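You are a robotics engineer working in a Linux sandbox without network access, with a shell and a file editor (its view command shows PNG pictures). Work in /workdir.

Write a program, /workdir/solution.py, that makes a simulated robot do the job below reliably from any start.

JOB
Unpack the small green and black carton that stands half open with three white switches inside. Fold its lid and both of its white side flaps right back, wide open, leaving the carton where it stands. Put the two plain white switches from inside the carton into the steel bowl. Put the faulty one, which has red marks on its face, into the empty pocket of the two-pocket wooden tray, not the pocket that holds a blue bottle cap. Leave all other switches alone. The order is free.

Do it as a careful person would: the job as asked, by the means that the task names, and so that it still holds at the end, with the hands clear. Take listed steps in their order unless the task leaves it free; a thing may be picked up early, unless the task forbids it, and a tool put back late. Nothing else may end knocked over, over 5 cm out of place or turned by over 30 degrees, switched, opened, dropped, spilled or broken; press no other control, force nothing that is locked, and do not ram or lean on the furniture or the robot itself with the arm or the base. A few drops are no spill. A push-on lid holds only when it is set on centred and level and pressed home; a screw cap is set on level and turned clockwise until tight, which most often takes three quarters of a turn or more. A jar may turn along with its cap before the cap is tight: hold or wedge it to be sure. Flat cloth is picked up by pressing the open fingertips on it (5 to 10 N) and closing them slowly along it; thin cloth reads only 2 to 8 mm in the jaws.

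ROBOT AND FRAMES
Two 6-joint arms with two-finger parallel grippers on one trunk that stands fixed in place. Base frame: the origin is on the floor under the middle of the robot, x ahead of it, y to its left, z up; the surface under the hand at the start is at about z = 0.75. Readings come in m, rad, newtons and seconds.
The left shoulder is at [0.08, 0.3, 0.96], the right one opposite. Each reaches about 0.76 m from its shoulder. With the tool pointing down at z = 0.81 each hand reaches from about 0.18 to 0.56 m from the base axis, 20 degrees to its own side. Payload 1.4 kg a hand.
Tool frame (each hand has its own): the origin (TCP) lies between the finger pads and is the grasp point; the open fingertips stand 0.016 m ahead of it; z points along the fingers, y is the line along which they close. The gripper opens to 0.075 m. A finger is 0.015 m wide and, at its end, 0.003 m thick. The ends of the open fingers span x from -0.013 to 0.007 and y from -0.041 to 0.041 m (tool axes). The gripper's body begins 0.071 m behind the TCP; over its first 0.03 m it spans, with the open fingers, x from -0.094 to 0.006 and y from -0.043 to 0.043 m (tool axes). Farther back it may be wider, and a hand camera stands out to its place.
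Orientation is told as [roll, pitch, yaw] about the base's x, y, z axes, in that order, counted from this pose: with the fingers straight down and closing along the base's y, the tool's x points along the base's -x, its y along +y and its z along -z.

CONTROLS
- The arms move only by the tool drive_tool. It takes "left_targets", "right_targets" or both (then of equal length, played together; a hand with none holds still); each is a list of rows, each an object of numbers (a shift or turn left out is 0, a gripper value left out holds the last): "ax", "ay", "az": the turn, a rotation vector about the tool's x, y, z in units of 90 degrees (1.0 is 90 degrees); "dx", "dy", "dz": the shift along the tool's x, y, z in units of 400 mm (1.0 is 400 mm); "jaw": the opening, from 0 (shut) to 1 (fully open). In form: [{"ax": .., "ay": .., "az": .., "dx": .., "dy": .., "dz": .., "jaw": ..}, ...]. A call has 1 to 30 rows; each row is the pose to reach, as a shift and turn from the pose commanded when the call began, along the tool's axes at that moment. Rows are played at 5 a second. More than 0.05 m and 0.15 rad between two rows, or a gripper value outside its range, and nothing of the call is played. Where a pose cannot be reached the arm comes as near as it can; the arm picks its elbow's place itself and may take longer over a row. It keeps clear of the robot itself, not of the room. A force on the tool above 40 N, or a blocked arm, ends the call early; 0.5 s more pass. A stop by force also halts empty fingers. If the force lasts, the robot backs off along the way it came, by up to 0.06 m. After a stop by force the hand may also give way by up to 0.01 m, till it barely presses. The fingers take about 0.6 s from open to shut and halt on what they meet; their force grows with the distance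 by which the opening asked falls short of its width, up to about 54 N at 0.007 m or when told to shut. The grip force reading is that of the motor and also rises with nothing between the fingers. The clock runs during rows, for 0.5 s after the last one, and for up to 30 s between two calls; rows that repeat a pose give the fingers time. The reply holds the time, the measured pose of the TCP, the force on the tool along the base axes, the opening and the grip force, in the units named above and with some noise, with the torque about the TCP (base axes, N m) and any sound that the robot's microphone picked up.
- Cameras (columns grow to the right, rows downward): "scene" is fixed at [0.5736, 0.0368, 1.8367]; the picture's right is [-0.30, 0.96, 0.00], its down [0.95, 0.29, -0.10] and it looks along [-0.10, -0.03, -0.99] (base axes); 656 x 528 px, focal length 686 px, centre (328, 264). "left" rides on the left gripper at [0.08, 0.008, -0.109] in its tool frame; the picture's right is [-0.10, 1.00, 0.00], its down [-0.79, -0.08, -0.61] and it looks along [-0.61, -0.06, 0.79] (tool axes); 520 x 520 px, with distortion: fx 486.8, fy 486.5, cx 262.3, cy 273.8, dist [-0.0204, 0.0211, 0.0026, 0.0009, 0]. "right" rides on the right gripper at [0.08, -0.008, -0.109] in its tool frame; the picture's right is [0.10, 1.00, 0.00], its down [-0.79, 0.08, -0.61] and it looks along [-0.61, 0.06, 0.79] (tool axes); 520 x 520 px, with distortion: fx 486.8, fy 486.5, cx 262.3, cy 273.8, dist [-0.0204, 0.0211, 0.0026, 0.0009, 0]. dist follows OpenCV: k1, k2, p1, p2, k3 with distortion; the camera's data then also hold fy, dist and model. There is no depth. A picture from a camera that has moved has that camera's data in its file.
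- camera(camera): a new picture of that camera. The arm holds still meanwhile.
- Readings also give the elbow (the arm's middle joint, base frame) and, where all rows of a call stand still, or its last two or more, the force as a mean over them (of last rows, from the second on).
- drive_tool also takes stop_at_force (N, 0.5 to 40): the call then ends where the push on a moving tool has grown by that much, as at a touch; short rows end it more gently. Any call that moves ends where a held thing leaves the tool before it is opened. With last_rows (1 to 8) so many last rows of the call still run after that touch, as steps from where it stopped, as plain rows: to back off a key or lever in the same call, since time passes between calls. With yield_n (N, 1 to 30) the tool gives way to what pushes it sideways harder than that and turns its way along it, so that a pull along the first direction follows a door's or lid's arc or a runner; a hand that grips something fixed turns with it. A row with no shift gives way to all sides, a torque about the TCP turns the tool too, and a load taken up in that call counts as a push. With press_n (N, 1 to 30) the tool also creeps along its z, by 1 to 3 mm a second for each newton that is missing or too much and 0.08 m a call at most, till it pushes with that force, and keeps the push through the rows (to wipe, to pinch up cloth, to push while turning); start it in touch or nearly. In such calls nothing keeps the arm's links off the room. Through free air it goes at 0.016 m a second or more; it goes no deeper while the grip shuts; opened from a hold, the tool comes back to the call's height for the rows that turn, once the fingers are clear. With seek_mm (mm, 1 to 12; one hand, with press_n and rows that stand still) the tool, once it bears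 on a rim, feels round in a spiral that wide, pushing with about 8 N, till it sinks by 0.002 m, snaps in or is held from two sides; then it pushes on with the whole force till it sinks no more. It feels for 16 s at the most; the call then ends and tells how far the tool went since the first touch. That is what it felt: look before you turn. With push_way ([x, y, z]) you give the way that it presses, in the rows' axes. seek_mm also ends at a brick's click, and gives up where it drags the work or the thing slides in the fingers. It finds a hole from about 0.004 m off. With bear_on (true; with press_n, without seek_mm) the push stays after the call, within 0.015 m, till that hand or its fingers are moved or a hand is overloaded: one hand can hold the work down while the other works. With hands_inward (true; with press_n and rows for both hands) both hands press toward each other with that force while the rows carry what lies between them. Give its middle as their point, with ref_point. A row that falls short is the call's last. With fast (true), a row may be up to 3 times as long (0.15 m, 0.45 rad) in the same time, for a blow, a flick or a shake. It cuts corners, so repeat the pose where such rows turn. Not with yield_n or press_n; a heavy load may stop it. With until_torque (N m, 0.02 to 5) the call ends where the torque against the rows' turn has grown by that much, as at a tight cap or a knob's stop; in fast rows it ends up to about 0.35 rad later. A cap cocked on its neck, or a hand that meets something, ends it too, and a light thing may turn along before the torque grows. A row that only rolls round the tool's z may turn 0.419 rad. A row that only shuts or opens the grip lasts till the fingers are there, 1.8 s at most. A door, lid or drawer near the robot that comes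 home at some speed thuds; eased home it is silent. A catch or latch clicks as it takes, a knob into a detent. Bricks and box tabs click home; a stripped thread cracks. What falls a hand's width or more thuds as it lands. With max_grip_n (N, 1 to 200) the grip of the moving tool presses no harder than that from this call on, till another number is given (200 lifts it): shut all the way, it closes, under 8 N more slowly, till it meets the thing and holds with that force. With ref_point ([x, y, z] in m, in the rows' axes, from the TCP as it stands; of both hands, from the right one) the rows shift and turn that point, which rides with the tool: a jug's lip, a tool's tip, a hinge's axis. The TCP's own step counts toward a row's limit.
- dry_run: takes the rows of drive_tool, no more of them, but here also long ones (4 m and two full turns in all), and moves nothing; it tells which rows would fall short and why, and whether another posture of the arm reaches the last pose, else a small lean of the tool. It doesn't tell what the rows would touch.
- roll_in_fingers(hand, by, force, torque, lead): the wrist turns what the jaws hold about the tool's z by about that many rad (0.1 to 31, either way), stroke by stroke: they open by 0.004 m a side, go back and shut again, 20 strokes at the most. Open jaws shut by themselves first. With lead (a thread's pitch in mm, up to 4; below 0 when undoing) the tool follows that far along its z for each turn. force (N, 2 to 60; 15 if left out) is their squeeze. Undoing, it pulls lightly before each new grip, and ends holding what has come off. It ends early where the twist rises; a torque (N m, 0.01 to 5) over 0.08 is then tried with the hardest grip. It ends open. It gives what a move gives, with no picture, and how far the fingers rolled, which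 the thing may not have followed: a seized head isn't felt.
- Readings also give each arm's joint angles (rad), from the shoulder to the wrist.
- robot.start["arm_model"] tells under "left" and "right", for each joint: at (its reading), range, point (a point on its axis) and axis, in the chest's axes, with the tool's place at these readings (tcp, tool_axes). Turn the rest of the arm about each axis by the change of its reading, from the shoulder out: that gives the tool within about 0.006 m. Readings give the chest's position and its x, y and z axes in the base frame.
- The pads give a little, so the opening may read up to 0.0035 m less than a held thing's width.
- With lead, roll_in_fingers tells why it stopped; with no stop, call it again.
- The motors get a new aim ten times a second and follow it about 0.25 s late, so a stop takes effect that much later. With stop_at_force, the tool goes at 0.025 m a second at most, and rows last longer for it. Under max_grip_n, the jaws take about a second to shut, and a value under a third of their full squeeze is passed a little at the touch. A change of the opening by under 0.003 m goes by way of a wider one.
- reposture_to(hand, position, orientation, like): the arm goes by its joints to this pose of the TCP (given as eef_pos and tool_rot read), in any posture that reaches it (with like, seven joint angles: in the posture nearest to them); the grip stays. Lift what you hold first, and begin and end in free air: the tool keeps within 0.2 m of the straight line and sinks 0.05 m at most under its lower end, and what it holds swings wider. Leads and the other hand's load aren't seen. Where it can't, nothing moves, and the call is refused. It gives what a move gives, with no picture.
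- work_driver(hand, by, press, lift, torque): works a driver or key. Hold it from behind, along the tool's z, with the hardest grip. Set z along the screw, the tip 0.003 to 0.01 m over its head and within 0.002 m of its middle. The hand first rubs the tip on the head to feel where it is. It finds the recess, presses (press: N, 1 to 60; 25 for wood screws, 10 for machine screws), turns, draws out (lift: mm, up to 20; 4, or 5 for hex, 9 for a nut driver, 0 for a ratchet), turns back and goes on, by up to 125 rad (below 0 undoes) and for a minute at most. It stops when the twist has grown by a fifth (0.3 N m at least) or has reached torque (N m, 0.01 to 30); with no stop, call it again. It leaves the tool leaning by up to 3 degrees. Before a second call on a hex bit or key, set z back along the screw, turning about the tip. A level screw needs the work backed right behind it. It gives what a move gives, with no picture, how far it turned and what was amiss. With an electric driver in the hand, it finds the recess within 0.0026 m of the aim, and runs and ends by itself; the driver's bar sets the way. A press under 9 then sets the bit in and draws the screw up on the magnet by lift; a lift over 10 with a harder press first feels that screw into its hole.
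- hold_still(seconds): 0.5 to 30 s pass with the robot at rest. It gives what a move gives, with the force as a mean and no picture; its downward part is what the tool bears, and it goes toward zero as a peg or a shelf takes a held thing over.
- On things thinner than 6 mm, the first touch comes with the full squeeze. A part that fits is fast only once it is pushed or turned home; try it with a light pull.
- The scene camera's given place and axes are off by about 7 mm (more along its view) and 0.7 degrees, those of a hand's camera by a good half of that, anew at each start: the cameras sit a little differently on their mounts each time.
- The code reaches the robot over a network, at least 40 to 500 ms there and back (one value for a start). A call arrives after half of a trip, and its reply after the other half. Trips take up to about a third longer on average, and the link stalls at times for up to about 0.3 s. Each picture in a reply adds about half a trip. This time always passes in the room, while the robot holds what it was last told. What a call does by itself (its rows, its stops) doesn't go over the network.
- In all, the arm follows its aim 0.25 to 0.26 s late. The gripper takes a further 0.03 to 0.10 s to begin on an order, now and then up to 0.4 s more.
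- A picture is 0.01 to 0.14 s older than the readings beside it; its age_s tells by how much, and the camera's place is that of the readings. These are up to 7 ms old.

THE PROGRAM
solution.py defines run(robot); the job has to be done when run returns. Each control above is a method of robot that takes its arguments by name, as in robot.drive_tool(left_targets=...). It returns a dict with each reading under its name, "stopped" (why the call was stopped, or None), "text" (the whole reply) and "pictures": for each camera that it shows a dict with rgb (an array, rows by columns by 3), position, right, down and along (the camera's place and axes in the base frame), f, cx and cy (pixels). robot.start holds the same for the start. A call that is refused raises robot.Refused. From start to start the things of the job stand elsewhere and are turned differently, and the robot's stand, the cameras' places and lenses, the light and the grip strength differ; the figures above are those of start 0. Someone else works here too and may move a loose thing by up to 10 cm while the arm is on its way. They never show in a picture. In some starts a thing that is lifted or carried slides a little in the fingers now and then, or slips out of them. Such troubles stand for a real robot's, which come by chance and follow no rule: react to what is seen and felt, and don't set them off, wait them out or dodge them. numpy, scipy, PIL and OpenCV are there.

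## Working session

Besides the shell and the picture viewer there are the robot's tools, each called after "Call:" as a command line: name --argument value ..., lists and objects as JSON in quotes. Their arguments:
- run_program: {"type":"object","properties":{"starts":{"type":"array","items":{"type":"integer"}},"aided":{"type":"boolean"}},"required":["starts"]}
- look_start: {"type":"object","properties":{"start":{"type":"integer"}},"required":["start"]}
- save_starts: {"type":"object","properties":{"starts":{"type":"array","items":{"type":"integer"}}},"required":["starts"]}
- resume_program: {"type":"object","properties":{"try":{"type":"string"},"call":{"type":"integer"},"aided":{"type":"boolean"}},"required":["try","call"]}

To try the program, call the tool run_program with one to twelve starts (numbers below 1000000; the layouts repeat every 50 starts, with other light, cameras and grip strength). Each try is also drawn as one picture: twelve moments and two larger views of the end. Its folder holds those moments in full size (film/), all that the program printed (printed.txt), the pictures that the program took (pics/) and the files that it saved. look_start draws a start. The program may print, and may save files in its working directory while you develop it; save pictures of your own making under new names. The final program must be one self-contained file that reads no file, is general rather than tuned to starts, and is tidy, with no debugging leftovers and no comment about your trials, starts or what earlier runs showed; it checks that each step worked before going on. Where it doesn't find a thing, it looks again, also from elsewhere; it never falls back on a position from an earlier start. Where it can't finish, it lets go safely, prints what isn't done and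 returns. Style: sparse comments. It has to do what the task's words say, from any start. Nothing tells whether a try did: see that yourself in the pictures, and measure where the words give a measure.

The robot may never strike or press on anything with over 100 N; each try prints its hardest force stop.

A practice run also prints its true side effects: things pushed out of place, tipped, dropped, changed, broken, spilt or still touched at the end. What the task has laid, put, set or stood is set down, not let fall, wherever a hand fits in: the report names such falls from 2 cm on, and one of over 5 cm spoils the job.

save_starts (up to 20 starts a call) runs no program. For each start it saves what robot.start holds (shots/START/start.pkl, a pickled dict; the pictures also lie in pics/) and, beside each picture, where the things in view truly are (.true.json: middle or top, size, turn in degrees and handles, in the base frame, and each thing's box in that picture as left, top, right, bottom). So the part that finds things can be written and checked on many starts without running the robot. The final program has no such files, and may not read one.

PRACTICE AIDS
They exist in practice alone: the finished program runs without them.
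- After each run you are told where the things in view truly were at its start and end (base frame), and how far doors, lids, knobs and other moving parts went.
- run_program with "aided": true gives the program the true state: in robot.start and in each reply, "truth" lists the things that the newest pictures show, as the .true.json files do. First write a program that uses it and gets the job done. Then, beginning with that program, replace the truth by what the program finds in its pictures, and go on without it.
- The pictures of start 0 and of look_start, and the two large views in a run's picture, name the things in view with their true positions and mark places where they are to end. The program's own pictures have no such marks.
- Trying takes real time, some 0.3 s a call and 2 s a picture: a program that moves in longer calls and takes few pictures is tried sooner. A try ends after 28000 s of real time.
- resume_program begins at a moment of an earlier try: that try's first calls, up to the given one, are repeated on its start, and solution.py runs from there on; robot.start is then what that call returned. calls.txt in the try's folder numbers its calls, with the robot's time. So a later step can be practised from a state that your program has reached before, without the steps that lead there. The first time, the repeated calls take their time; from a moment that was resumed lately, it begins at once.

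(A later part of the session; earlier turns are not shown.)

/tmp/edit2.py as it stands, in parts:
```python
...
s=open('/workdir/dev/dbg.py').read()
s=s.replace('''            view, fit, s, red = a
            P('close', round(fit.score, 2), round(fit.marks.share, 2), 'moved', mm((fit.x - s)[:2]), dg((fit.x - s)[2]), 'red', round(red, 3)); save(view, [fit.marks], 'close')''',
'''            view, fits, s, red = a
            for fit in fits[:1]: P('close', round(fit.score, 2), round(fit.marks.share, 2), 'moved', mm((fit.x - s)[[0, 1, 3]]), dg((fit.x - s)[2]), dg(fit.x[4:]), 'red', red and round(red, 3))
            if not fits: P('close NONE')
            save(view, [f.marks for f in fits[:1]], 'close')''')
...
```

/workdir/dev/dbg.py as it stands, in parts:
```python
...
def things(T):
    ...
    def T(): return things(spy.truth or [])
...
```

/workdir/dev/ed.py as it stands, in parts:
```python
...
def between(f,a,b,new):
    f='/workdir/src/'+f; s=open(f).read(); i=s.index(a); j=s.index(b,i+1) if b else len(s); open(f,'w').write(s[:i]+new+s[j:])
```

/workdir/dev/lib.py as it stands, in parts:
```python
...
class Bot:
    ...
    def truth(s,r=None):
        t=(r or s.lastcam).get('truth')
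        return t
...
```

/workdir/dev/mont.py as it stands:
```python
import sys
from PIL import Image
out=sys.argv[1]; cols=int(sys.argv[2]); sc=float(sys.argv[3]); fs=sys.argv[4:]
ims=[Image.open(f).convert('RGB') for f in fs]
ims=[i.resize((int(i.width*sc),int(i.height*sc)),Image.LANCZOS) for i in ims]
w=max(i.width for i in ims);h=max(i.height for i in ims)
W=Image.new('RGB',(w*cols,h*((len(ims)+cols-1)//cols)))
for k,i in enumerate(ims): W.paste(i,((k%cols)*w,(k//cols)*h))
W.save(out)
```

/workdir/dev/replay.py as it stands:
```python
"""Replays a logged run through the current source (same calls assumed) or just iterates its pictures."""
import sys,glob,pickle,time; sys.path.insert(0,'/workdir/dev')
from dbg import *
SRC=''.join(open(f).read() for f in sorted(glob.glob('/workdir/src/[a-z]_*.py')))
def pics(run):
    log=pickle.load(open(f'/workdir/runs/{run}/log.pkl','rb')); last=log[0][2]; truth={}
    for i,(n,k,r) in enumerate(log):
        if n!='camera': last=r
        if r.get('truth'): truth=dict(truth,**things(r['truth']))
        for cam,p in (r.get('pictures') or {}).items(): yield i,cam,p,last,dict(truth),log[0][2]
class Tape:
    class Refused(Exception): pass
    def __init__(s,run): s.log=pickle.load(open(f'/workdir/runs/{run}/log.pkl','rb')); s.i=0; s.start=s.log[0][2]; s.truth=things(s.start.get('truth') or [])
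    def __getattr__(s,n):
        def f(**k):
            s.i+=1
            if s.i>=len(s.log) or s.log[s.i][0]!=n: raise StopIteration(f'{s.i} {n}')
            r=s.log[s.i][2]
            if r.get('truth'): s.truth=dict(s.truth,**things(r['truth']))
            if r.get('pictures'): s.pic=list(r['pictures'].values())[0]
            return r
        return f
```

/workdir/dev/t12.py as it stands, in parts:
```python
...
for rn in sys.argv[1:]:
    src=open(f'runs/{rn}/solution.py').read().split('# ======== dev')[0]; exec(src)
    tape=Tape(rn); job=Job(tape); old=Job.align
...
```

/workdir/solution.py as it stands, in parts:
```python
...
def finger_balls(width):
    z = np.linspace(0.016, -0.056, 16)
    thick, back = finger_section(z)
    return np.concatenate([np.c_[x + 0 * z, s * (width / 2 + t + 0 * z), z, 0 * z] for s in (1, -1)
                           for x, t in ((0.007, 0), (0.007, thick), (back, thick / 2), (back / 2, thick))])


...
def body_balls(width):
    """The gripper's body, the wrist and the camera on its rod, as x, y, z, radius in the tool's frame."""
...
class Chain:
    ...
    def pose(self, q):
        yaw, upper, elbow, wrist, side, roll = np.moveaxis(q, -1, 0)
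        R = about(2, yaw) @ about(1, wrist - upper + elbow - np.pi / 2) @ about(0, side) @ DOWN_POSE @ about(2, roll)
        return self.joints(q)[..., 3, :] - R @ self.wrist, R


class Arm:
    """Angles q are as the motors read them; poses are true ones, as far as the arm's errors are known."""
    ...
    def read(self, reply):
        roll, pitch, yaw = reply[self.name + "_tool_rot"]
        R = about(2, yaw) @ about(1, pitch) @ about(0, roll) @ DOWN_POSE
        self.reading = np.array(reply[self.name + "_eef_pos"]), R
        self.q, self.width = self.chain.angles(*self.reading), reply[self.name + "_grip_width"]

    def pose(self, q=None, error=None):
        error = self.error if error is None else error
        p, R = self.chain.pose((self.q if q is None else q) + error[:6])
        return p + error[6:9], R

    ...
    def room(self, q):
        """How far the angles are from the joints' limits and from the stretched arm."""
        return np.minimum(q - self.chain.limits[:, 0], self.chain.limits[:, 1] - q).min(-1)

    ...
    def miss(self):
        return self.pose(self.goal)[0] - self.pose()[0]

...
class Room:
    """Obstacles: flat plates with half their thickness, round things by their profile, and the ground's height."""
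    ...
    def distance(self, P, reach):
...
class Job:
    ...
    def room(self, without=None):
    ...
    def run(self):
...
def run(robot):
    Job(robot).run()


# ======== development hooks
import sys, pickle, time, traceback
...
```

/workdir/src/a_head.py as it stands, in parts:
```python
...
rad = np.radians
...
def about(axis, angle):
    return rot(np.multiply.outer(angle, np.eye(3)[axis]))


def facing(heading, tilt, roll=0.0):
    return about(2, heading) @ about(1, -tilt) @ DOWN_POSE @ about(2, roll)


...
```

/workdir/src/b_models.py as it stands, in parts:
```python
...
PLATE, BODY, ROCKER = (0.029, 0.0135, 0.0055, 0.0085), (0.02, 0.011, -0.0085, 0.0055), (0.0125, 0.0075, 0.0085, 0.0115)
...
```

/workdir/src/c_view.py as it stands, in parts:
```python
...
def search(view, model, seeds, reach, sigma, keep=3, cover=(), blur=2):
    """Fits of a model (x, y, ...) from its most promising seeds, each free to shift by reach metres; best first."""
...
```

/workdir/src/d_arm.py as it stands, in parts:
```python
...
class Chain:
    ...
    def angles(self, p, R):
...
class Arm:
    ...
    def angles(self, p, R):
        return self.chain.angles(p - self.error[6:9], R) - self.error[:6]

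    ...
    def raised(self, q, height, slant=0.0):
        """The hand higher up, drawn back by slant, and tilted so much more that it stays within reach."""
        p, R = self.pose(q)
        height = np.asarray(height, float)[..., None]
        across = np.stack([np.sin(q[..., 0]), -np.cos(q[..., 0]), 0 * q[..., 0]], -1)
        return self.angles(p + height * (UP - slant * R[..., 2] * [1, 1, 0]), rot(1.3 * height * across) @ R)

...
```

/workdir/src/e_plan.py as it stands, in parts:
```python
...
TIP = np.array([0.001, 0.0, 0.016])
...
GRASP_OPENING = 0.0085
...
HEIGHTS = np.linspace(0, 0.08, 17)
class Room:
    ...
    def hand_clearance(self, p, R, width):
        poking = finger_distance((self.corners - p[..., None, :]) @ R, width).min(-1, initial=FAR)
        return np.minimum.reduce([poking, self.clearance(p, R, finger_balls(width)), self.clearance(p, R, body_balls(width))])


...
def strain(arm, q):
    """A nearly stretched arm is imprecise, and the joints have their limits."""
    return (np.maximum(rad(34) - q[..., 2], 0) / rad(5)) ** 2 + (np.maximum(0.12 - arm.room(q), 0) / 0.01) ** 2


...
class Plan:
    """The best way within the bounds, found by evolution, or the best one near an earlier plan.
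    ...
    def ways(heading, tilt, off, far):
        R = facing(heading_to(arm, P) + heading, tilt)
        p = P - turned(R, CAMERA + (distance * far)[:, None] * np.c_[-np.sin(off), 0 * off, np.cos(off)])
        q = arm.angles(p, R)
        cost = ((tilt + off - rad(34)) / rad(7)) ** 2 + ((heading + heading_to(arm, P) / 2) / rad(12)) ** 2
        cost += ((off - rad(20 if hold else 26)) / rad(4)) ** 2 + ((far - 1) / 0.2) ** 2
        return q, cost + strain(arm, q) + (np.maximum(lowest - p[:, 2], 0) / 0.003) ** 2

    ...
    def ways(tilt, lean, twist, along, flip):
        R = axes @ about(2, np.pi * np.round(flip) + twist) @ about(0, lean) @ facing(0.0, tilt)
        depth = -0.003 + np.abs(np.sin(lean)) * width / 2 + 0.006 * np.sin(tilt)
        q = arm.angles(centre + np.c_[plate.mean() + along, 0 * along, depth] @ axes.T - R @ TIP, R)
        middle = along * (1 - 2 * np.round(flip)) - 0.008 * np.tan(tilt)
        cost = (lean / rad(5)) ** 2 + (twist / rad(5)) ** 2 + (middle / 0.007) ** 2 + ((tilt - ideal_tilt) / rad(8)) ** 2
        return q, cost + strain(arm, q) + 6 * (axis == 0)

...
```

```bash
cd /workdir
cat > dev/t15.py <<'E'
"""Collects the views at which leaves were scanned."""
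import sys,io,os; sys.path.insert(0,'dev')
from replay import *
rn=sys.argv[1]
src=open(f'runs/{rn}/solution.py').read().split('# ======== dev')[0]; exec(src)
tape=Tape(rn); job=Job(tape); out=[]
old=scan_leaf
def scan_leaf(view,s,leaf):
    a=old(view,s,leaf); out.append(dict(run=rn,call=tape.i,pic=tape.pic,pose=view.pose,free=view.free>0.5,s=s.copy(),leaf=leaf,got=a,true=tape.truth.get('carton'))); return a
try: job.run()
except BaseException as e: print(rn,'ended',repr(e)[:80])
pickle.dump(out,open(f'/tmp/scan_{rn}.pkl','wb')); print(rn,len(out))
E
(ls runs | grep -E "^0(15|16|18|19|20)" | OMP_NUM_THREADS=1 OPENBLAS_NUM_THREADS=1 xargs -P2 -n1 python3 dev/t15.py > /tmp/t15.log 2>&1 &) ; grep -h "at switch" runs/0{18,19,20}*/notes.txt | sed -E 's/.*at switch //' | cut -c1-110 | sort -k3 -n | awk '{print}' | tail -60
```

```text
left cost 0.0 gap 7.9 tilt 33 elbow 50 miss [-0.3, -0.4, -0.8] F [-3.6, 4.0, 1.9] w 0.0437 
left cost 0.0 gap 8.0 tilt 30 elbow 61 miss [-0.5, 0.2, -1.5] F [-5.0, 2.4, 1.7] w 0.0437 
left cost 0.0 gap 8.5 tilt 32 elbow 58 miss [-0.5, 1.0, -0.2] F [2.7, -3.2, 0.7] w 0.0439 
left cost 0.0 gap 8.5 tilt 34 elbow 34 miss [0.3, -0.1, -0.8] F [-4.0, 4.5, 0.6] w 0.0434 
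left cost 0.0 gap 8.5 tilt 34 elbow 54 miss [1.5, -0.8, 1.8] F [-4.4, 3.2, 0.6] w 0.044 
left cost 0.0 gap 8.5 tilt 46 elbow 50 miss [0.7, 0.2, 1.9] F [-4.0, 4.6, 1.3] w 0.0438 
right cost 0.0 gap 8.3 tilt 27 elbow 33 miss [-0.6, 0.3, 1.1] F [-6.1, -4.6, 0.9] w 0.0442 
right cost 0.0 gap 8.5 tilt 27 elbow 36 miss [-0.4, -0.1, -2.0] F [0.5, -0.2, 1.7] w 0.0437 
right cost 0.0 gap 8.5 tilt 27 elbow 37 miss [-1.6, -1.3, -1.1] F [-6.6, -3.8, -0.1] w 0.0438 
right cost 0.0 gap 8.5 tilt 27 elbow 39 miss [-0.0, 0.2, -3.2] F [-5.8, -3.3, 2.4] w 0.0447 
right cost 0.0 gap 8.5 tilt 27 elbow 43 miss [0.5, 0.7, -1.2] F [-7.2, -6.3, 1.1] w 0.0436 
right cost 0.0 gap 8.5 tilt 27 elbow 52 miss [-0.1, -0.6, 0.0] F [-6.3, -3.4, 1.3] w 0.0439 
right cost 0.0 gap 8.5 tilt 27 elbow 65 miss [-0.2, 0.6, -1.6] F [-4.0, -2.6, 1.5] w 0.044 
right cost 0.0 gap 8.5 tilt 28 elbow 35 miss [0.6, 0.6, -1.2] F [-5.9, -3.8, 1.0] w 0.0436 
left cost 0.1 gap 8.4 tilt 35 elbow 34 miss [-0.6, 0.8, -2.9] F [0.0, 1.0, 2.2] w 0.0436 
right cost 0.1 gap 8.4 tilt 29 elbow 33 miss [-0.4, -0.0, -1.9] F [-6.7, -5.3, 1.2] w 0.0441 
right cost 0.1 gap 8.5 tilt 29 elbow 34 miss [0.2, 1.6, -1.1] F [-0.4, -1.5, 0.5] w 0.044 
right cost 0.1 gap 8.5 tilt 29 elbow 34 miss [2.2, -0.1, 3.1] F [-3.2, -1.6, 1.0] w 0.044 
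right cost 0.2 gap 8.4 tilt 30 elbow 34 miss [0.1, 0.8, -1.8] F [-6.0, -5.9, 0.4] w 0.0442 
left cost 0.4 gap 7.8 tilt 26 elbow 50 miss [-0.3, 0.1, 1.5] F [-8.2, 6.8, 1.0] w 0.0441 
left cost 0.5 gap 7.7 tilt 27 elbow 34 miss [-0.4, 0.2, -1.0] F [-5.1, 2.7, 0.8] w 0.044 
left cost 0.6 gap 7.7 tilt 30 elbow 61 miss [1.4, -0.4, 2.6] F [-3.1, 1.7, 0.0] w 0.0439 
left cost 0.7 gap 7.7 tilt 26 elbow 67 miss [-1.3, 0.1, -0.9] F [-5.2, 2.2, 1.2] w 0.0438 
left cost 0.7 gap 7.7 tilt 31 elbow 51 miss [1.1, -1.2, 2.0] F [-5.1, 4.1, 1.3] w 0.044 
left cost 0.7 gap 7.7 tilt 32 elbow 44 miss [0.7, -0.2, -1.0] F [-5.5, 3.4, 1.1] w 0.0438 
left cost 0.8 gap 7.7 tilt 31 elbow 43 miss [0.1, -0.1, 0.5] F [-4.2, 3.0, 0.9] w 0.0443 
left cost 0.8 gap 7.7 tilt 32 elbow 67 miss [-0.2, 0.2, 0.4] F [-1.6, 0.9, 2.4] w 0.044 
right cost 0.9 gap 7.4 tilt 27 elbow 63 miss [-1.1, -0.1, -1.3] F [-4.4, -0.9, 0.4] w 0.0437 
right cost 0.9 gap 7.7 tilt 32 elbow 47 miss [1.4, 0.8, -1.2] F [-7.5, -2.2, 0.8] w 0.044 
right cost 0.9 gap 7.7 tilt 33 elbow 34 miss [-0.7, 0.0, -1.5] F [1.0, -0.1, 1.6] w 0.044 
left cost 1.0 gap 7.3 tilt 31 elbow 61 miss [-0.2, 1.2, 0.7] F [-6.4, 2.9, 0.2] w 0.044 
right cost 1.1 gap 8.4 tilt 35 elbow 33 miss [0.4, 0.4, -1.7] F [-6.0, -4.0, 0.1] w 0.0439 
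left cost 1.2 gap 7.6 tilt 37 elbow 34 miss [0.7, -0.4, 2.0] F [-5.6, 4.2, 0.6] w 0.0438 
right cost 1.2 gap 8.4 tilt 35 elbow 34 miss [1.2, 0.3, 0.3] F [-4.6, -2.7, 1.4] w 0.0439 
left cost 1.3 gap 7.6 tilt 36 elbow 34 miss [-0.9, 0.8, -0.0] F [2.5, -1.6, 0.4] w 0.0441 
left cost 1.4 gap 7.8 tilt 38 elbow 33 miss [0.2, 0.6, -1.7] F [-2.7, 1.0, 1.6] w 0.0441 
left cost 1.4 gap 7.9 tilt 37 elbow 33 miss [-0.4, 0.3, -1.1] F [-0.8, 0.6, 0.9] w 0.0439 
left cost 1.6 gap 7.7 tilt 40 elbow 34 miss [0.8, 0.8, -1.5] F [-4.9, 4.3, 1.2] w 0.0441 
right cost 1.6 gap 7.7 tilt 40 elbow 33 miss [0.3, -0.5, 0.0] F [-7.1, -3.4, 1.8] w 0.0436 
left cost 2.0 gap 7.5 tilt 36 elbow 45 miss [0.7, -0.0, -0.8] F [-1.9, 2.1, 1.0] w 0.044 
right cost 2.3 gap 7.0 tilt 33 elbow 39 miss [-0.4, 0.2, -1.4] F [-6.6, -3.9, 1.0] w 0.0436 
left cost 2.6 gap 7.0 tilt 47 elbow 34 miss [-0.2, -0.3, 0.3] F [-6.2, 3.9, 1.4] w 0.0437 
left cost 2.7 gap 7.9 tilt 37 elbow 33 miss [0.7, 0.6, -0.9] F [-7.2, 4.7, 1.5] w 0.0438 
right cost 2.7 gap 7.3 tilt 38 elbow 31 miss [0.8, 0.5, 3.4] F [-5.0, -3.8, 1.3] w 0.044 
left cost 2.9 gap 7.6 tilt 45 elbow 32 miss [1.4, 0.3, 1.9] F [-6.4, 4.0, 1.3] w 0.0441 
left cost 3.2 gap 6.4 tilt 47 elbow 31 miss [0.2, -1.0, -0.6] F [-5.3, 3.8, 1.5] w 0.0439 
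right cost 3.3 gap 6.7 tilt 32 elbow 41 miss [-0.2, 0.4, -1.8] F [-6.4, -3.0, 0.7] w 0.044 
left cost 4.1 gap 7.5 tilt 46 elbow 31 miss [-0.2, -0.5, -0.2] F [-4.8, 4.3, 1.8] w 0.0442 
right cost 5.2 gap 7.1 tilt 43 elbow 31 miss [-0.4, 0.1, -1.0] F [-3.2, -2.1, 0.8] w 0.0435 
right cost 6.9 gap 6.7 tilt 37 elbow 33 miss [1.1, 0.5, 0.3] F [-6.1, -4.0, 1.2] w 0.0437 
left cost 13.2 gap 6.2 tilt 50 elbow 26 miss [0.6, 0.9, 1.7] F [-1.5, 0.6, -0.5] w 0.0437 
right cost 14.5 gap 2.7 tilt 27 elbow 69 miss [-0.5, 0.8, 1.2] F [-4.6, -1.4, 0.8] w 0.0439 
right cost 17.8 gap 3.3 tilt 23 elbow 51 miss [-2.7, -2.3, -6.2] F [-1.6, 0.2, 1.7] w 0.0749 
right cost 20.8 gap 2.6 tilt 15 elbow 31 miss [0.4, -0.5, 0.7] F [0.6, 0.1, 1.4] w 0.0744 
```

```bash
cd /workdir && for r in 224 227; do grep -B3 -A8 ">>> Look" runs/020_start$r/notes.txt | grep -E "close|switches|>>>" | cut -c1-200; grep -m1 switches runs/020_start$r/notes.txt | cut -c1-200; echo; done
```

```text
[67 t187] close 0.73 0.73 moved [0.4, -0.3, 0.0] 0.3 [0.0, 0.0] red 0
[69 t191] close 0.42 0.43 moved [1.1, 11.6, 0.0] 0.4 [0.0, 0.0] red 0
[69 t191] >>> Looking again: the switch has moved
[72 t201] switches [(1.0, 1.0, [549.6, 77.2, 760.5], [0.1, 0.0]), (1.0, 1.0, [568.7, 24.7, 760.5], [172.1, 0.0])] []
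[38 t114] switches [(1.0, 1.0, [549.7, 77.3, 760.5], [0.1, 0.0]), (0.9, 1.0, [549.6, -22.9, 760.5], [-0.3, 0.0]), (0.86, 1.0, [549.8, 27.3, 760.5], [-0.4, 0.0])] []

[92 t226] close 0.58 0.75 moved [0.1, -0.4, 0.0] 0.3 [0.0, 0.0] red 0
[94 t229] close 0.29 0.49 moved [1.6, -4.9, 0.0] 0.5 [0.0, 0.0] red 0
[94 t229] >>> Looking again: the switch has moved
[97 t238] switches [(0.98, 1.0, [529.7, -19.0, 760.5], [-0.4, 0.0]), (0.34, 1.0, [505.2, -19.6, 760.5], [89.7, 0.0]), (0.23, 0.58, [498.8, -49.3, 760.5], [88.0, 0.0]), (0.13, 0.61, [498.4, 42.9, 760.5
[38 t108] switches [(1.0, 1.0, [541.6, 73.4, 760.5], [-0.8, 0.0]), (1.0, 1.0, [540.8, -25.9, 760.5], [-0.8, 0.0]), (0.94, 1.0, [541.3, 23.8, 760.5], [-1.2, 0.0])] []
```

```bash
cd /workdir && python3 - <<'E'
import re,glob,ast,numpy as np
for f in sorted(glob.glob('runs/0*/notes.txt')):
    if f[5:8] in('017','019'): continue
    L=open(f).read().splitlines(); c=None; seen=set()
    for l in L:
        m=re.search(r'switches (\[.*?\]) \[',l)
        if not m: continue
        try: S=[s for s in ast.literal_eval(m.group(1)) if s[0]>.75]
        except Exception: continue
        if not S: continue
        if c is None: c=np.mean([s[2][:2] for s in S],0)
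        rel=[(np.round(np.array(s[2][:2])-c).tolist(),round((np.ravel(s[3])[0]+90)%180-90)) for s in S]
        odd=[r for r in rel if abs(r[0][0])<60 and (abs(r[0][0])>2.5 or min(abs(abs(r[0][1])-50),abs(r[0][1]))>2.5)]
        if odd and not seen: print(f[5:-10],rel); seen.add(1)
E
cat /tmp/t15.log
```

```text
015_start121 [([-2.0, 4.0], 2), ([-0.0, 50.0], 0)]
016_start204 [([-8.0, -4.0], 3), ([-1.0, -49.0], 0)]
016_start205 [([1.0, -50.0], 1), ([4.0, 3.0], 3)]
016_start209 [([-11.0, -10.0], -4), ([0.0, -50.0], 0)]
016_start210 [([-0.0, -50.0], 0), ([3.0, -7.0], 2)]
020_start224 [([-0.0, 50.0], 0), ([19.0, -3.0], -8)]
020_start227 [([-12.0, -43.0], 0)]
020_start230 [([-0.0, -50.0], 0), ([3.0, -15.0], 4)]
```

```bash
cd /workdir && cat > dev/t16.py <<'E'
"""Modelled clearances at the goal and at the reached pose, at 'at switch'/'at place' notes."""
import sys,io; sys.path.insert(0,'dev')
from replay import *
rn=sys.argv[1]; calls=list(map(int,sys.argv[2:]))
src=open(f'runs/{rn}/solution.py').read().split('# ======== dev')[0]; exec(src)
tape=Tape(rn); job=Job(tape); np.set_printoptions(suppress=True,linewidth=200)
def note(job,kind,*a):
    if kind in('at switch','at place','pushed') and tape.i in calls:
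        arm=a[0]; print(tape.i,kind,getattr(a[1],'x',None), job.things['carton'])
        for tag,(p,R) in (('goal',arm.pose(arm.goal)),('reached',arm.pose())):
            print(tag,(p*1e3).round(1),'axes',R.T.round(2).tolist())
            B=np.r_[finger_balls(arm.width),body_balls(arm.width)]; P=p+B[:,:3]@R.T; room=job.room()
            for k,pl in enumerate(room.plates):
                d=Room([pl]).distance(P,.06)-B[:,3]
                if d.min()<.012: print('   plate',k,(pl[0].mean(0)*1e3).round(),'gap',(d.min()*1e3).round(1),'ball',(B[d.argmin()]*1e3).round())
            d=Room([],room.rounds).distance(P,.06)-B[:,3]; print('   hand-rounds',(d.min()*1e3).round(1),(B[d.argmin()]*1e3).round())
        if tape.i==calls[-1]: sys.exit()
Job.note=note
job.run()
E
OMP_NUM_THREADS=1 python3 dev/t16.py 020_start230 79; cat /tmp/t15.log
```

```text
Looking again: the switch has moved
79 at switch [ 0.38491186 -0.09036612  0.06406895 -0.00355366  0.57656489] [ 0.50898129 -0.06420031  0.00119678  2.96778371  3.0215219   3.03759416]
goal [511.1 -80.3 778.3] axes [[0.17, -0.91, -0.37], [-0.99, -0.14, -0.09], [0.03, 0.38, -0.92]]
   plate 0 [ 510. -114.  768.] gap 9.6 ball [ 7. 37.  2.  0.]
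   plate 3 [512. -79. 768.] gap 8.2 ball [ 7. 37.  6.  0.]
   plate 9 [447. -64. 782.] gap 3.3 ball [  7.  62. -51.  -0.]
   plate 11 [570. -64. 782.] gap 3.5 ball [  7. -56. -37.  -0.]
   plate 13 [632. -64. 828.] gap 3.4 ball [  7. -58. -42.  -0.]
   hand-rounds 15.0 [ -44.    0. -240.   45.]
reached [513.8 -78.  784.5] axes [[0.17, -0.91, -0.38], [-0.98, -0.14, -0.11], [0.05, 0.39, -0.92]]
   plate 3 [512. -79. 768.] gap 4.7 ball [ 7. 37. 11.  0.]
   plate 9 [447. -64. 782.] gap 6.7 ball [  7.  60. -46.  -0.]
   plate 11 [570. -64. 782.] gap 4.5 ball [  7. -54. -32.  -0.]
   plate 13 [632. -64. 828.] gap 4.4 ball [  7. -54. -32.  -0.]
   hand-rounds 15.0 [ -44.    0. -240.   45.]
Looking again: can't see the tray
Done.
015_start106 12
Looking again: the left hand doesn't see the bowl where it was
Looking again: the left hand doesn't see the bowl where it was
Looking again: something is in the way at the bowl
Looking again: something is in the way at the bowl
015_start108 12
Looking again: the fingers missed the switch
Done.
015_start121 12
Looking again: the left hand doesn't see the bowl where it was
Done.
015_start123 12
```

```bash
cd /workdir && cat > dev/t17.py <<'E'
import sys,io; sys.path.insert(0,'dev')
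from replay import *
rn=sys.argv[1]; a,b=map(int,sys.argv[2:])
src=open(f'runs/{rn}/solution.py').read().split('# ======== dev')[0]; exec(src)
tape=Tape(rn); job=Job(tape); np.set_printoptions(suppress=True,linewidth=200)
old=Arm.send
def send(arm,qs):
    old(arm,qs)
    if tape.i>=a: print(tape.i,arm.name,'miss',(arm.miss()*1e3).round(1),'q miss',np.degrees(arm.goal-arm.q).round(2),'lead',np.degrees(arm.lead).round(2),'q',np.degrees(arm.q).round(1))
    if tape.i>=b: sys.exit()
Arm.send=send
job.run()
E
OMP_NUM_THREADS=1 python3 dev/t17.py 020_start230 62 95; python3 dev/mont.py /tmp/m.png 2 1.5 runs/020_start230/film/0{7_191,8_232}s.png
```

```text
62 left miss [ 3.2 -1.1  2.7] q miss [ 0.17 -1.37 -3.14  1.87 -0.13 -0.08] lead [-0.1  -0.55 -0.35 -0.3   0.25 -0.2 ] q [-35.8  36.3  36.8  77.    2.7 -18.9]
64 left miss [ 1.8 -1.   2.4] q miss [-0.03  0.02 -0.34 -0.13  0.21 -0.  ] lead [-0.1   0.55  0.35 -0.3   0.25 -0.2 ] q [-37.6  36.3  43.4  57.3  18.6 -36.2]
66 left miss [ 0.9  1.  -2.4] q miss [ 0.09 -0.16  0.27 -0.45  0.16  0.01] lead [-0.09 -0.55 -0.35  0.04 -0.25 -0.2 ] q [-37.7  31.3  40.2  58.1  18.5 -36.6]
Looking again: the switch has moved
68 left miss [ 2.7 -0.5  5.7] q miss [ 0.07  0.55  0.02 -0.41  0.21  0.05] lead [-0.1   0.55  0.35  0.3  -0.17 -0.19] q [-37.7  35.5  42.3  58.4  18.4 -36.7]
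69 left miss [-0.5  0.  -0.6] q miss [ 0.21 -0.5  -0.32  0.48 -0.27  0.17] lead [ 0.1   0.55  0.35  0.3  -0.25  0.2 ] q [ 25.3 103.1  97.   80.6  -1.1   5.1]
71 right miss [2.9 1.3 0.2] q miss [-0.02 -0.47 -0.91 -0.    0.05 -0.06] lead [ 0.1  -0.55 -0.35  0.3  -0.25  0.2 ] q [24.9 37.2 38.7 83.4  0.   8.9]
73 right miss [ 1.6 -0.5  2.2] q miss [-0.22  0.01 -0.43  0.26  0.32 -0.22] lead [-0.1   0.55  0.35 -0.3   0.25 -0.2 ] q [ 22.7  44.3  55.7  64.1  21.7 -76.8]
75 right miss [-0.3 -1.4 -2.3] q miss [-0.15 -0.37 -0.23  0.28  0.04  0.02] lead [-0.1  -0.55 -0.35 -0.3   0.24 -0.2 ] q [ 22.3  39.6  54.   63.4  21.9 -77.5]
77 right miss [-1.1 -0.9 -3.3] q miss [ 0.01 -0.42 -0.11  0.2  -0.16 -0.03] lead [-0.1  -0.55 -0.35 -0.3   0.25 -0.2 ] q [ 22.   36.6  52.7  63.2  22.2 -77.6]
79 right miss [-2.7 -2.3 -6.2] q miss [-0.12 -0.95 -0.54  0.86 -0.02 -0.22] lead [-0.1  -0.55 -0.35 -0.3   0.24 -0.2 ] q [ 22.   33.1  51.2  62.4  22.1 -77.5]
80 right miss [-4.7 -2.7 -9.3] q miss [-0.   -0.86  0.33  0.22 -0.24 -0.08] lead [-0.1  -0.55 -0.35 -0.3   0.24 -0.2 ] q [ 21.9  33.   50.3  63.1  22.4 -77.7]
81 right miss [-3.2 -2.4 -5.7] q miss [-0.04 -0.32  0.61 -0.1  -0.22 -0.09] lead [-0.1  -0.55 -0.35 -0.3   0.24 -0.2 ] q [ 22.   32.5  50.   63.4  22.4 -77.7]
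Looking again: the fingers missed the switch
82 right miss [3.5 0.9 6.6] q miss [ 0.    0.57 -0.26 -0.27 -0.17 -0.09] lead [-0.1   0.55  0.35  0.3   0.25 -0.2 ] q [ 21.9  43.3  55.   65.2  22.3 -77.7]
83 right miss [ 0.7 -0.4 -0.2] q miss [ 0.07 -0.16 -0.07 -0.1  -0.2   0.34] lead [-0.1   0.55  0.35  0.3  -0.25  0.2 ] q [-25.5 102.7  96.8  81.2   1.6  -5.6]
85 right miss [ 1.3  0.1 -0.3] q miss [ 0.01 -0.44 -0.72  0.33 -0.15 -0.11] lead [ 0.1  -0.55 -0.35 -0.3  -0.25  0.2 ] q [21.  42.2 47.5 78.9  0.8  7.3]
87 right miss [0.7 1.  2.6] q miss [ 0.09  0.13 -0.33  0.26 -0.02 -0.17] lead [ 0.1   0.55  0.35 -0.3  -0.25  0.2 ] q [21.1 51.6 71.8 40.4 -6.4 17.4]
89 right miss [-0.9  0.1 -1.3] q miss [ 0.07 -0.19 -0.15  0.31 -0.09  0.07] lead [ 0.1  -0.55 -0.35 -0.3  -0.25 -0.07] q [21.4 47.5 71.7 38.  -6.7 17.1]
91 right miss [-0.3  0.7 -1.7] q miss [ 0.1  -0.34 -0.28  0.2  -0.08  0.18] lead [-0.1  -0.55 -0.35 -0.3  -0.07 -0.2 ] q [21.3 44.3 70.7 37.3 -6.7 16.8]
93 right miss [-1.3  0.  -3.4] q miss [ 0.01 -0.56 -0.39  0.45  0.11  0.11] lead [-0.1  -0.55 -0.35 -0.3  -0.25 -0.2 ] q [21.3 40.6 69.2 36.5 -6.9 16.8]
94 right miss [-0.5  0.8  1.2] q miss [ 0.09  0.11 -0.13  0.34  0.03  0.1 ] lead [-0.05 -0.93 -0.33 -0.33 -0.23 -0.19] q [21.2 39.9 68.9 36.6 -6.9 16.9]
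95 right miss [-0.4  0.4  1.2] q miss [-0.02  0.12 -0.12  0.34  0.21  0.11] lead [-0.05 -0.93 -0.33 -0.33 -0.23 -0.19] q [21.3 39.9 68.9 36.6 -7.  16.8]
```

```bash
cd /workdir && cp -r src dev/src_v4 && cat dev/ed.py && python3 - <<'E'
import sys; sys.path.insert(0,'dev')
from ed import *
between('src/e_plan.py','    def ways(tilt, lean, twist, along, flip):','class Hold:','''    def ways(tilt, lean, twist, along, aside, flip):
        R = axes @ about(2, np.pi * np.round(flip) + twist) @ about(0, lean) @ facing(0.0, tilt)
        depth = -0.003 + np.abs(np.sin(lean)) * width / 2 + 0.006 * np.sin(tilt)
        q = arm.angles(centre + np.c_[plate.mean() + along, aside, depth] @ axes.T - R @ TIP, R)
        middle = along * (1 - 2 * np.round(flip)) - 0.008 * np.tan(tilt)
        cost = (lean / rad(5)) ** 2 + (twist / rad(5)) ** 2 + (middle / 0.007) ** 2 + ((tilt - ideal_tilt) / rad(8)) ** 2
        return q, cost + strain(arm, q) + (aside / 0.005) ** 2 + 10 * (axis == 0)

    def gaps(q, tilt, lean, twist, along, aside, flip):
        gap = room.hand_clearance(*arm.pose(arm.raised(q[:, None], HEIGHTS[::4])), width).min(1)
        return gap, GRASP_OPENING - np.abs(aside) - 0.012 * np.abs(np.sin(twist))

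    reach = 0.3 * np.ptp(plate) + 0.001
    bounds = [rad([0, 66]), rad([-15, 15]), rad([-14, 14]), (-reach, reach), (-0.007, 0.007), (0, 1)]
    plan = Plan(arm, bounds, ways, gaps, 0.008, 0.001, earlier)
    plan.axis, plan.width, plan.way = axis, width, arm.raised(plan.q, HEIGHTS)
    # How far above the plan the higher finger still catches the plate.
    plan.slack = np.clip(0.009 - abs(np.sin(plan.x[1])) * (width / 2 + PLATE[axis]), 0.003, 0.006)
    return plan


''')
E
sed -n '/^def plan_grasp/,/^class Hold/p' src/e_plan.py; cat /tmp/t15.log | grep -v Looking; cat dev/t6.py | head -40
```

```text
def sub(f,a,b,n=1):
    f='/workdir/src/'+f; s=open(f).read(); assert s.count(a)>=1,(f,a); open(f,'w').write(s.replace(a,b) if n==0 else s.replace(a,b,n))
def between(f,a,b,new):
    f='/workdir/src/'+f; s=open(f).read(); i=s.index(a); j=s.index(b,i+1) if b else len(s); open(f,'w').write(s[:i]+new+s[j:])
def plan_grasp(arm, room, s, axis, ideal_tilt, earlier=None):
    """The fingers close on the switch's ends (axis 0) or sides (axis 1), so never on its rocker."""
    centre, lying = switch_frame(s)
    axes = upright(lying[:, axis])
    width = min(2 * (PLATE[axis] + GRASP_OPENING), JAW)
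    plate = (rect(*PLATE[:2], 0.007) @ lying.T @ axes)[:, 0]

    def ways(tilt, lean, twist, along, flip):
        R = axes @ about(2, np.pi * np.round(flip) + twist) @ about(0, lean) @ facing(0.0, tilt)
        depth = -0.003 + np.abs(np.sin(lean)) * width / 2 + 0.006 * np.sin(tilt)
        q = arm.angles(centre + np.c_[plate.mean() + along, 0 * along, depth] @ axes.T - R @ TIP, R)
        middle = along * (1 - 2 * np.round(flip)) - 0.008 * np.tan(tilt)
        cost = (lean / rad(5)) ** 2 + (twist / rad(5)) ** 2 + (middle / 0.007) ** 2 + ((tilt - ideal_tilt) / rad(8)) ** 2
        return q, cost + strain(arm, q) + 6 * (axis == 0)

    def gaps(q, tilt, lean, twist, *rest):
        gap = room.hand_clearance(*arm.pose(arm.raised(q[:, None], HEIGHTS[::4])), width).min(1)
        return gap, GRASP_OPENING - 0.012 * np.abs(np.sin(twist))

    reach = 0.3 * np.ptp(plate) + 0.001
    plan = Plan(arm, [rad([0, 66]), rad([-15, 15]), rad([-14, 14]), (-reach, reach), (0, 1)], ways, gaps, 0.008, 0.001, earlier)
    plan.axis, plan.width, plan.way = axis, width, arm.raised(plan.q, HEIGHTS)
    return plan


class Hold:
Done.
015_start106 12
015_start108 12
Done.
015_start121 12
Done.
015_start123 12
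Done.
015_start139 12
Done.
015_start57 12
016_start108 12
Done.
016_start202 12
Done.
016_start204 12
Done.
016_start205 12
import sys,time,glob; sys.path.insert(0,'dev')
from dbg import *
for f in sorted(glob.glob('src/[a-e]_*.py')): exec(open(f).read())
class Rb: pass
def mkroom(T,sw=(),without=None):
    c=T['carton']
    pl=[(world(c,f),.001) for f in walls(.0615,.099,.064)+[f for l in LEAF_NAME if l!=without for f in leaf_faces(l,c[l])]]
    pl+=[(world(T['tray'],f),.004) for f in walls(.09,.047,.051)]+[(world(T['tray'],walls(0,.047,.044)[0]),.004)]
    gr=lambda P:TABLE+.022*((abs(P[...,0]-c[0]+.06)<.1)&(abs(P[...,1]-c[1]-.46)<.125))
    return Room(pl+[p for s in sw for p in switch_plates(s)],[(T['bowl'],BOWL_WALL),(T['cup'],CUP_WALL)],gr)
def desc(p):
    q=p.q if p.q.ndim==1 else p.q[-1]; R=p.arm.pose(q)[1]
    return f"{'' if p.safe else '!'}{p.arm.name[0]} c{p.cost:.0f} g{p.gap*1e3:.1f} t{np.degrees(np.arccos(-R[2,2])):.0f} e{np.degrees(q[2]):.0f}"+(f" ypb{np.degrees(p.x[[0,3,4]]).round().astype(int).tolist()} {(p.x[1:3]*1e3).round().astype(int).tolist()} s{p.x[6]:.1f} f{p.fall*1e3:.0f}" if hasattr(p,'fall') else '')
if __name__=='__main__':
  mode=sys.argv[1]
  for s in map(int,sys.argv[2:]):
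    d,T=shot(s); rb=Rb(); rb.start=d; L,Rr=Arm(rb,'left'),Arm(rb,'right'); c=T['carton']; t0=time.time()
    T.setdefault('cup',np.r_[c[:2]+[-.12,.23],0]); T.setdefault('tray',np.r_[c[:2]+[-.04,-.26],0]); T['tray'][2]=0
    o=[f'{s} {c[:2].round(2)} b{(T["bowl"]-c[:3])[:2].round(2)}']
    for leaf,arms in ((LEFT_FLAP,[L]),(RIGHT_FLAP,[Rr]),(LID,[L,Rr])):
        if 'p' in mode: o+=[desc(plan_push(a,mkroom(T,without=leaf),c,leaf,.002)) for a in arms]
        c[leaf]=LEAF_OPEN[leaf]
    sw=[np.array([c[0],c[1]+y,0,.7605,0,0]) for y in (.05,0,-.05)]
    if 'g' in mode:
        o+=[desc(plan_grasp(a,mkroom(T,[sw[j] for j in k]),sw[i],1,rad(30))) for a,i,k in ((Rr,1,(0,2)),(L,0,(2,)),(L,2,()),(Rr,2,()))]
    if 't' in mode:
        g=plan_grasp(Rr,mkroom(T,sw[::2]),sw[1],1,rad(25)); h=Hold(sw[1],g,*Rr.pose(g.q),.0257,True); P=world(T['tray'],[POCKET,0,0])
        o+=[desc(g),desc(plan_place(Rr,mkroom(T),h,P,.01,lambda P:0*P[...,0]+.755))]
    if 'b' in mode:
        B=world(T['bowl'],[0,0,0]); tl=np.clip(easy_tilt(L,B),rad(25),rad(48)); 
        gr=lambda P:TABLE+np.interp(np.linalg.norm(P[...,:2]-B[:2],axis=-1),*np.array(BOWL_WALL).T,right=.1)
        done=[]
        for w,rest in ((sw[0],sw[2:]),(sw[2],[])):
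            g=plan_grasp(L,mkroom(T,rest),w,1,tl)
            if g.gap<.004 or g.cost>15: w=np.array([c[0]-.113,c[1]+.05,0,.7585,0,0]); g=plan_grasp(L,mkroom(T),w,1,tl); o+=['relay']
            h=Hold(w,g,*L.pose(g.q),.0257,False)
            p=plan_place(L,mkroom(T,done),h,B,.028,gr,0 if done else .019); o+=[desc(p)]; done.append(p.lie)
    print(*o,f'{time.time()-t0:.0f}s',sep=' | ',flush=True)Traceback (most recent call last):
  File "<stdin>", line 3, in <module>
  File "/workdir/dev/ed.py", line 4, in between
    f='/workdir/src/'+f; s=open(f).read(); i=s.index(a); j=s.index(b,i+1) if b else len(s); open(f,'w').write(s[:i]+new+s[j:])
                           ~~~~^^^
FileNotFoundError: [Errno 2] No such file or directory: '/workdir/src/src/e_plan.py'
```

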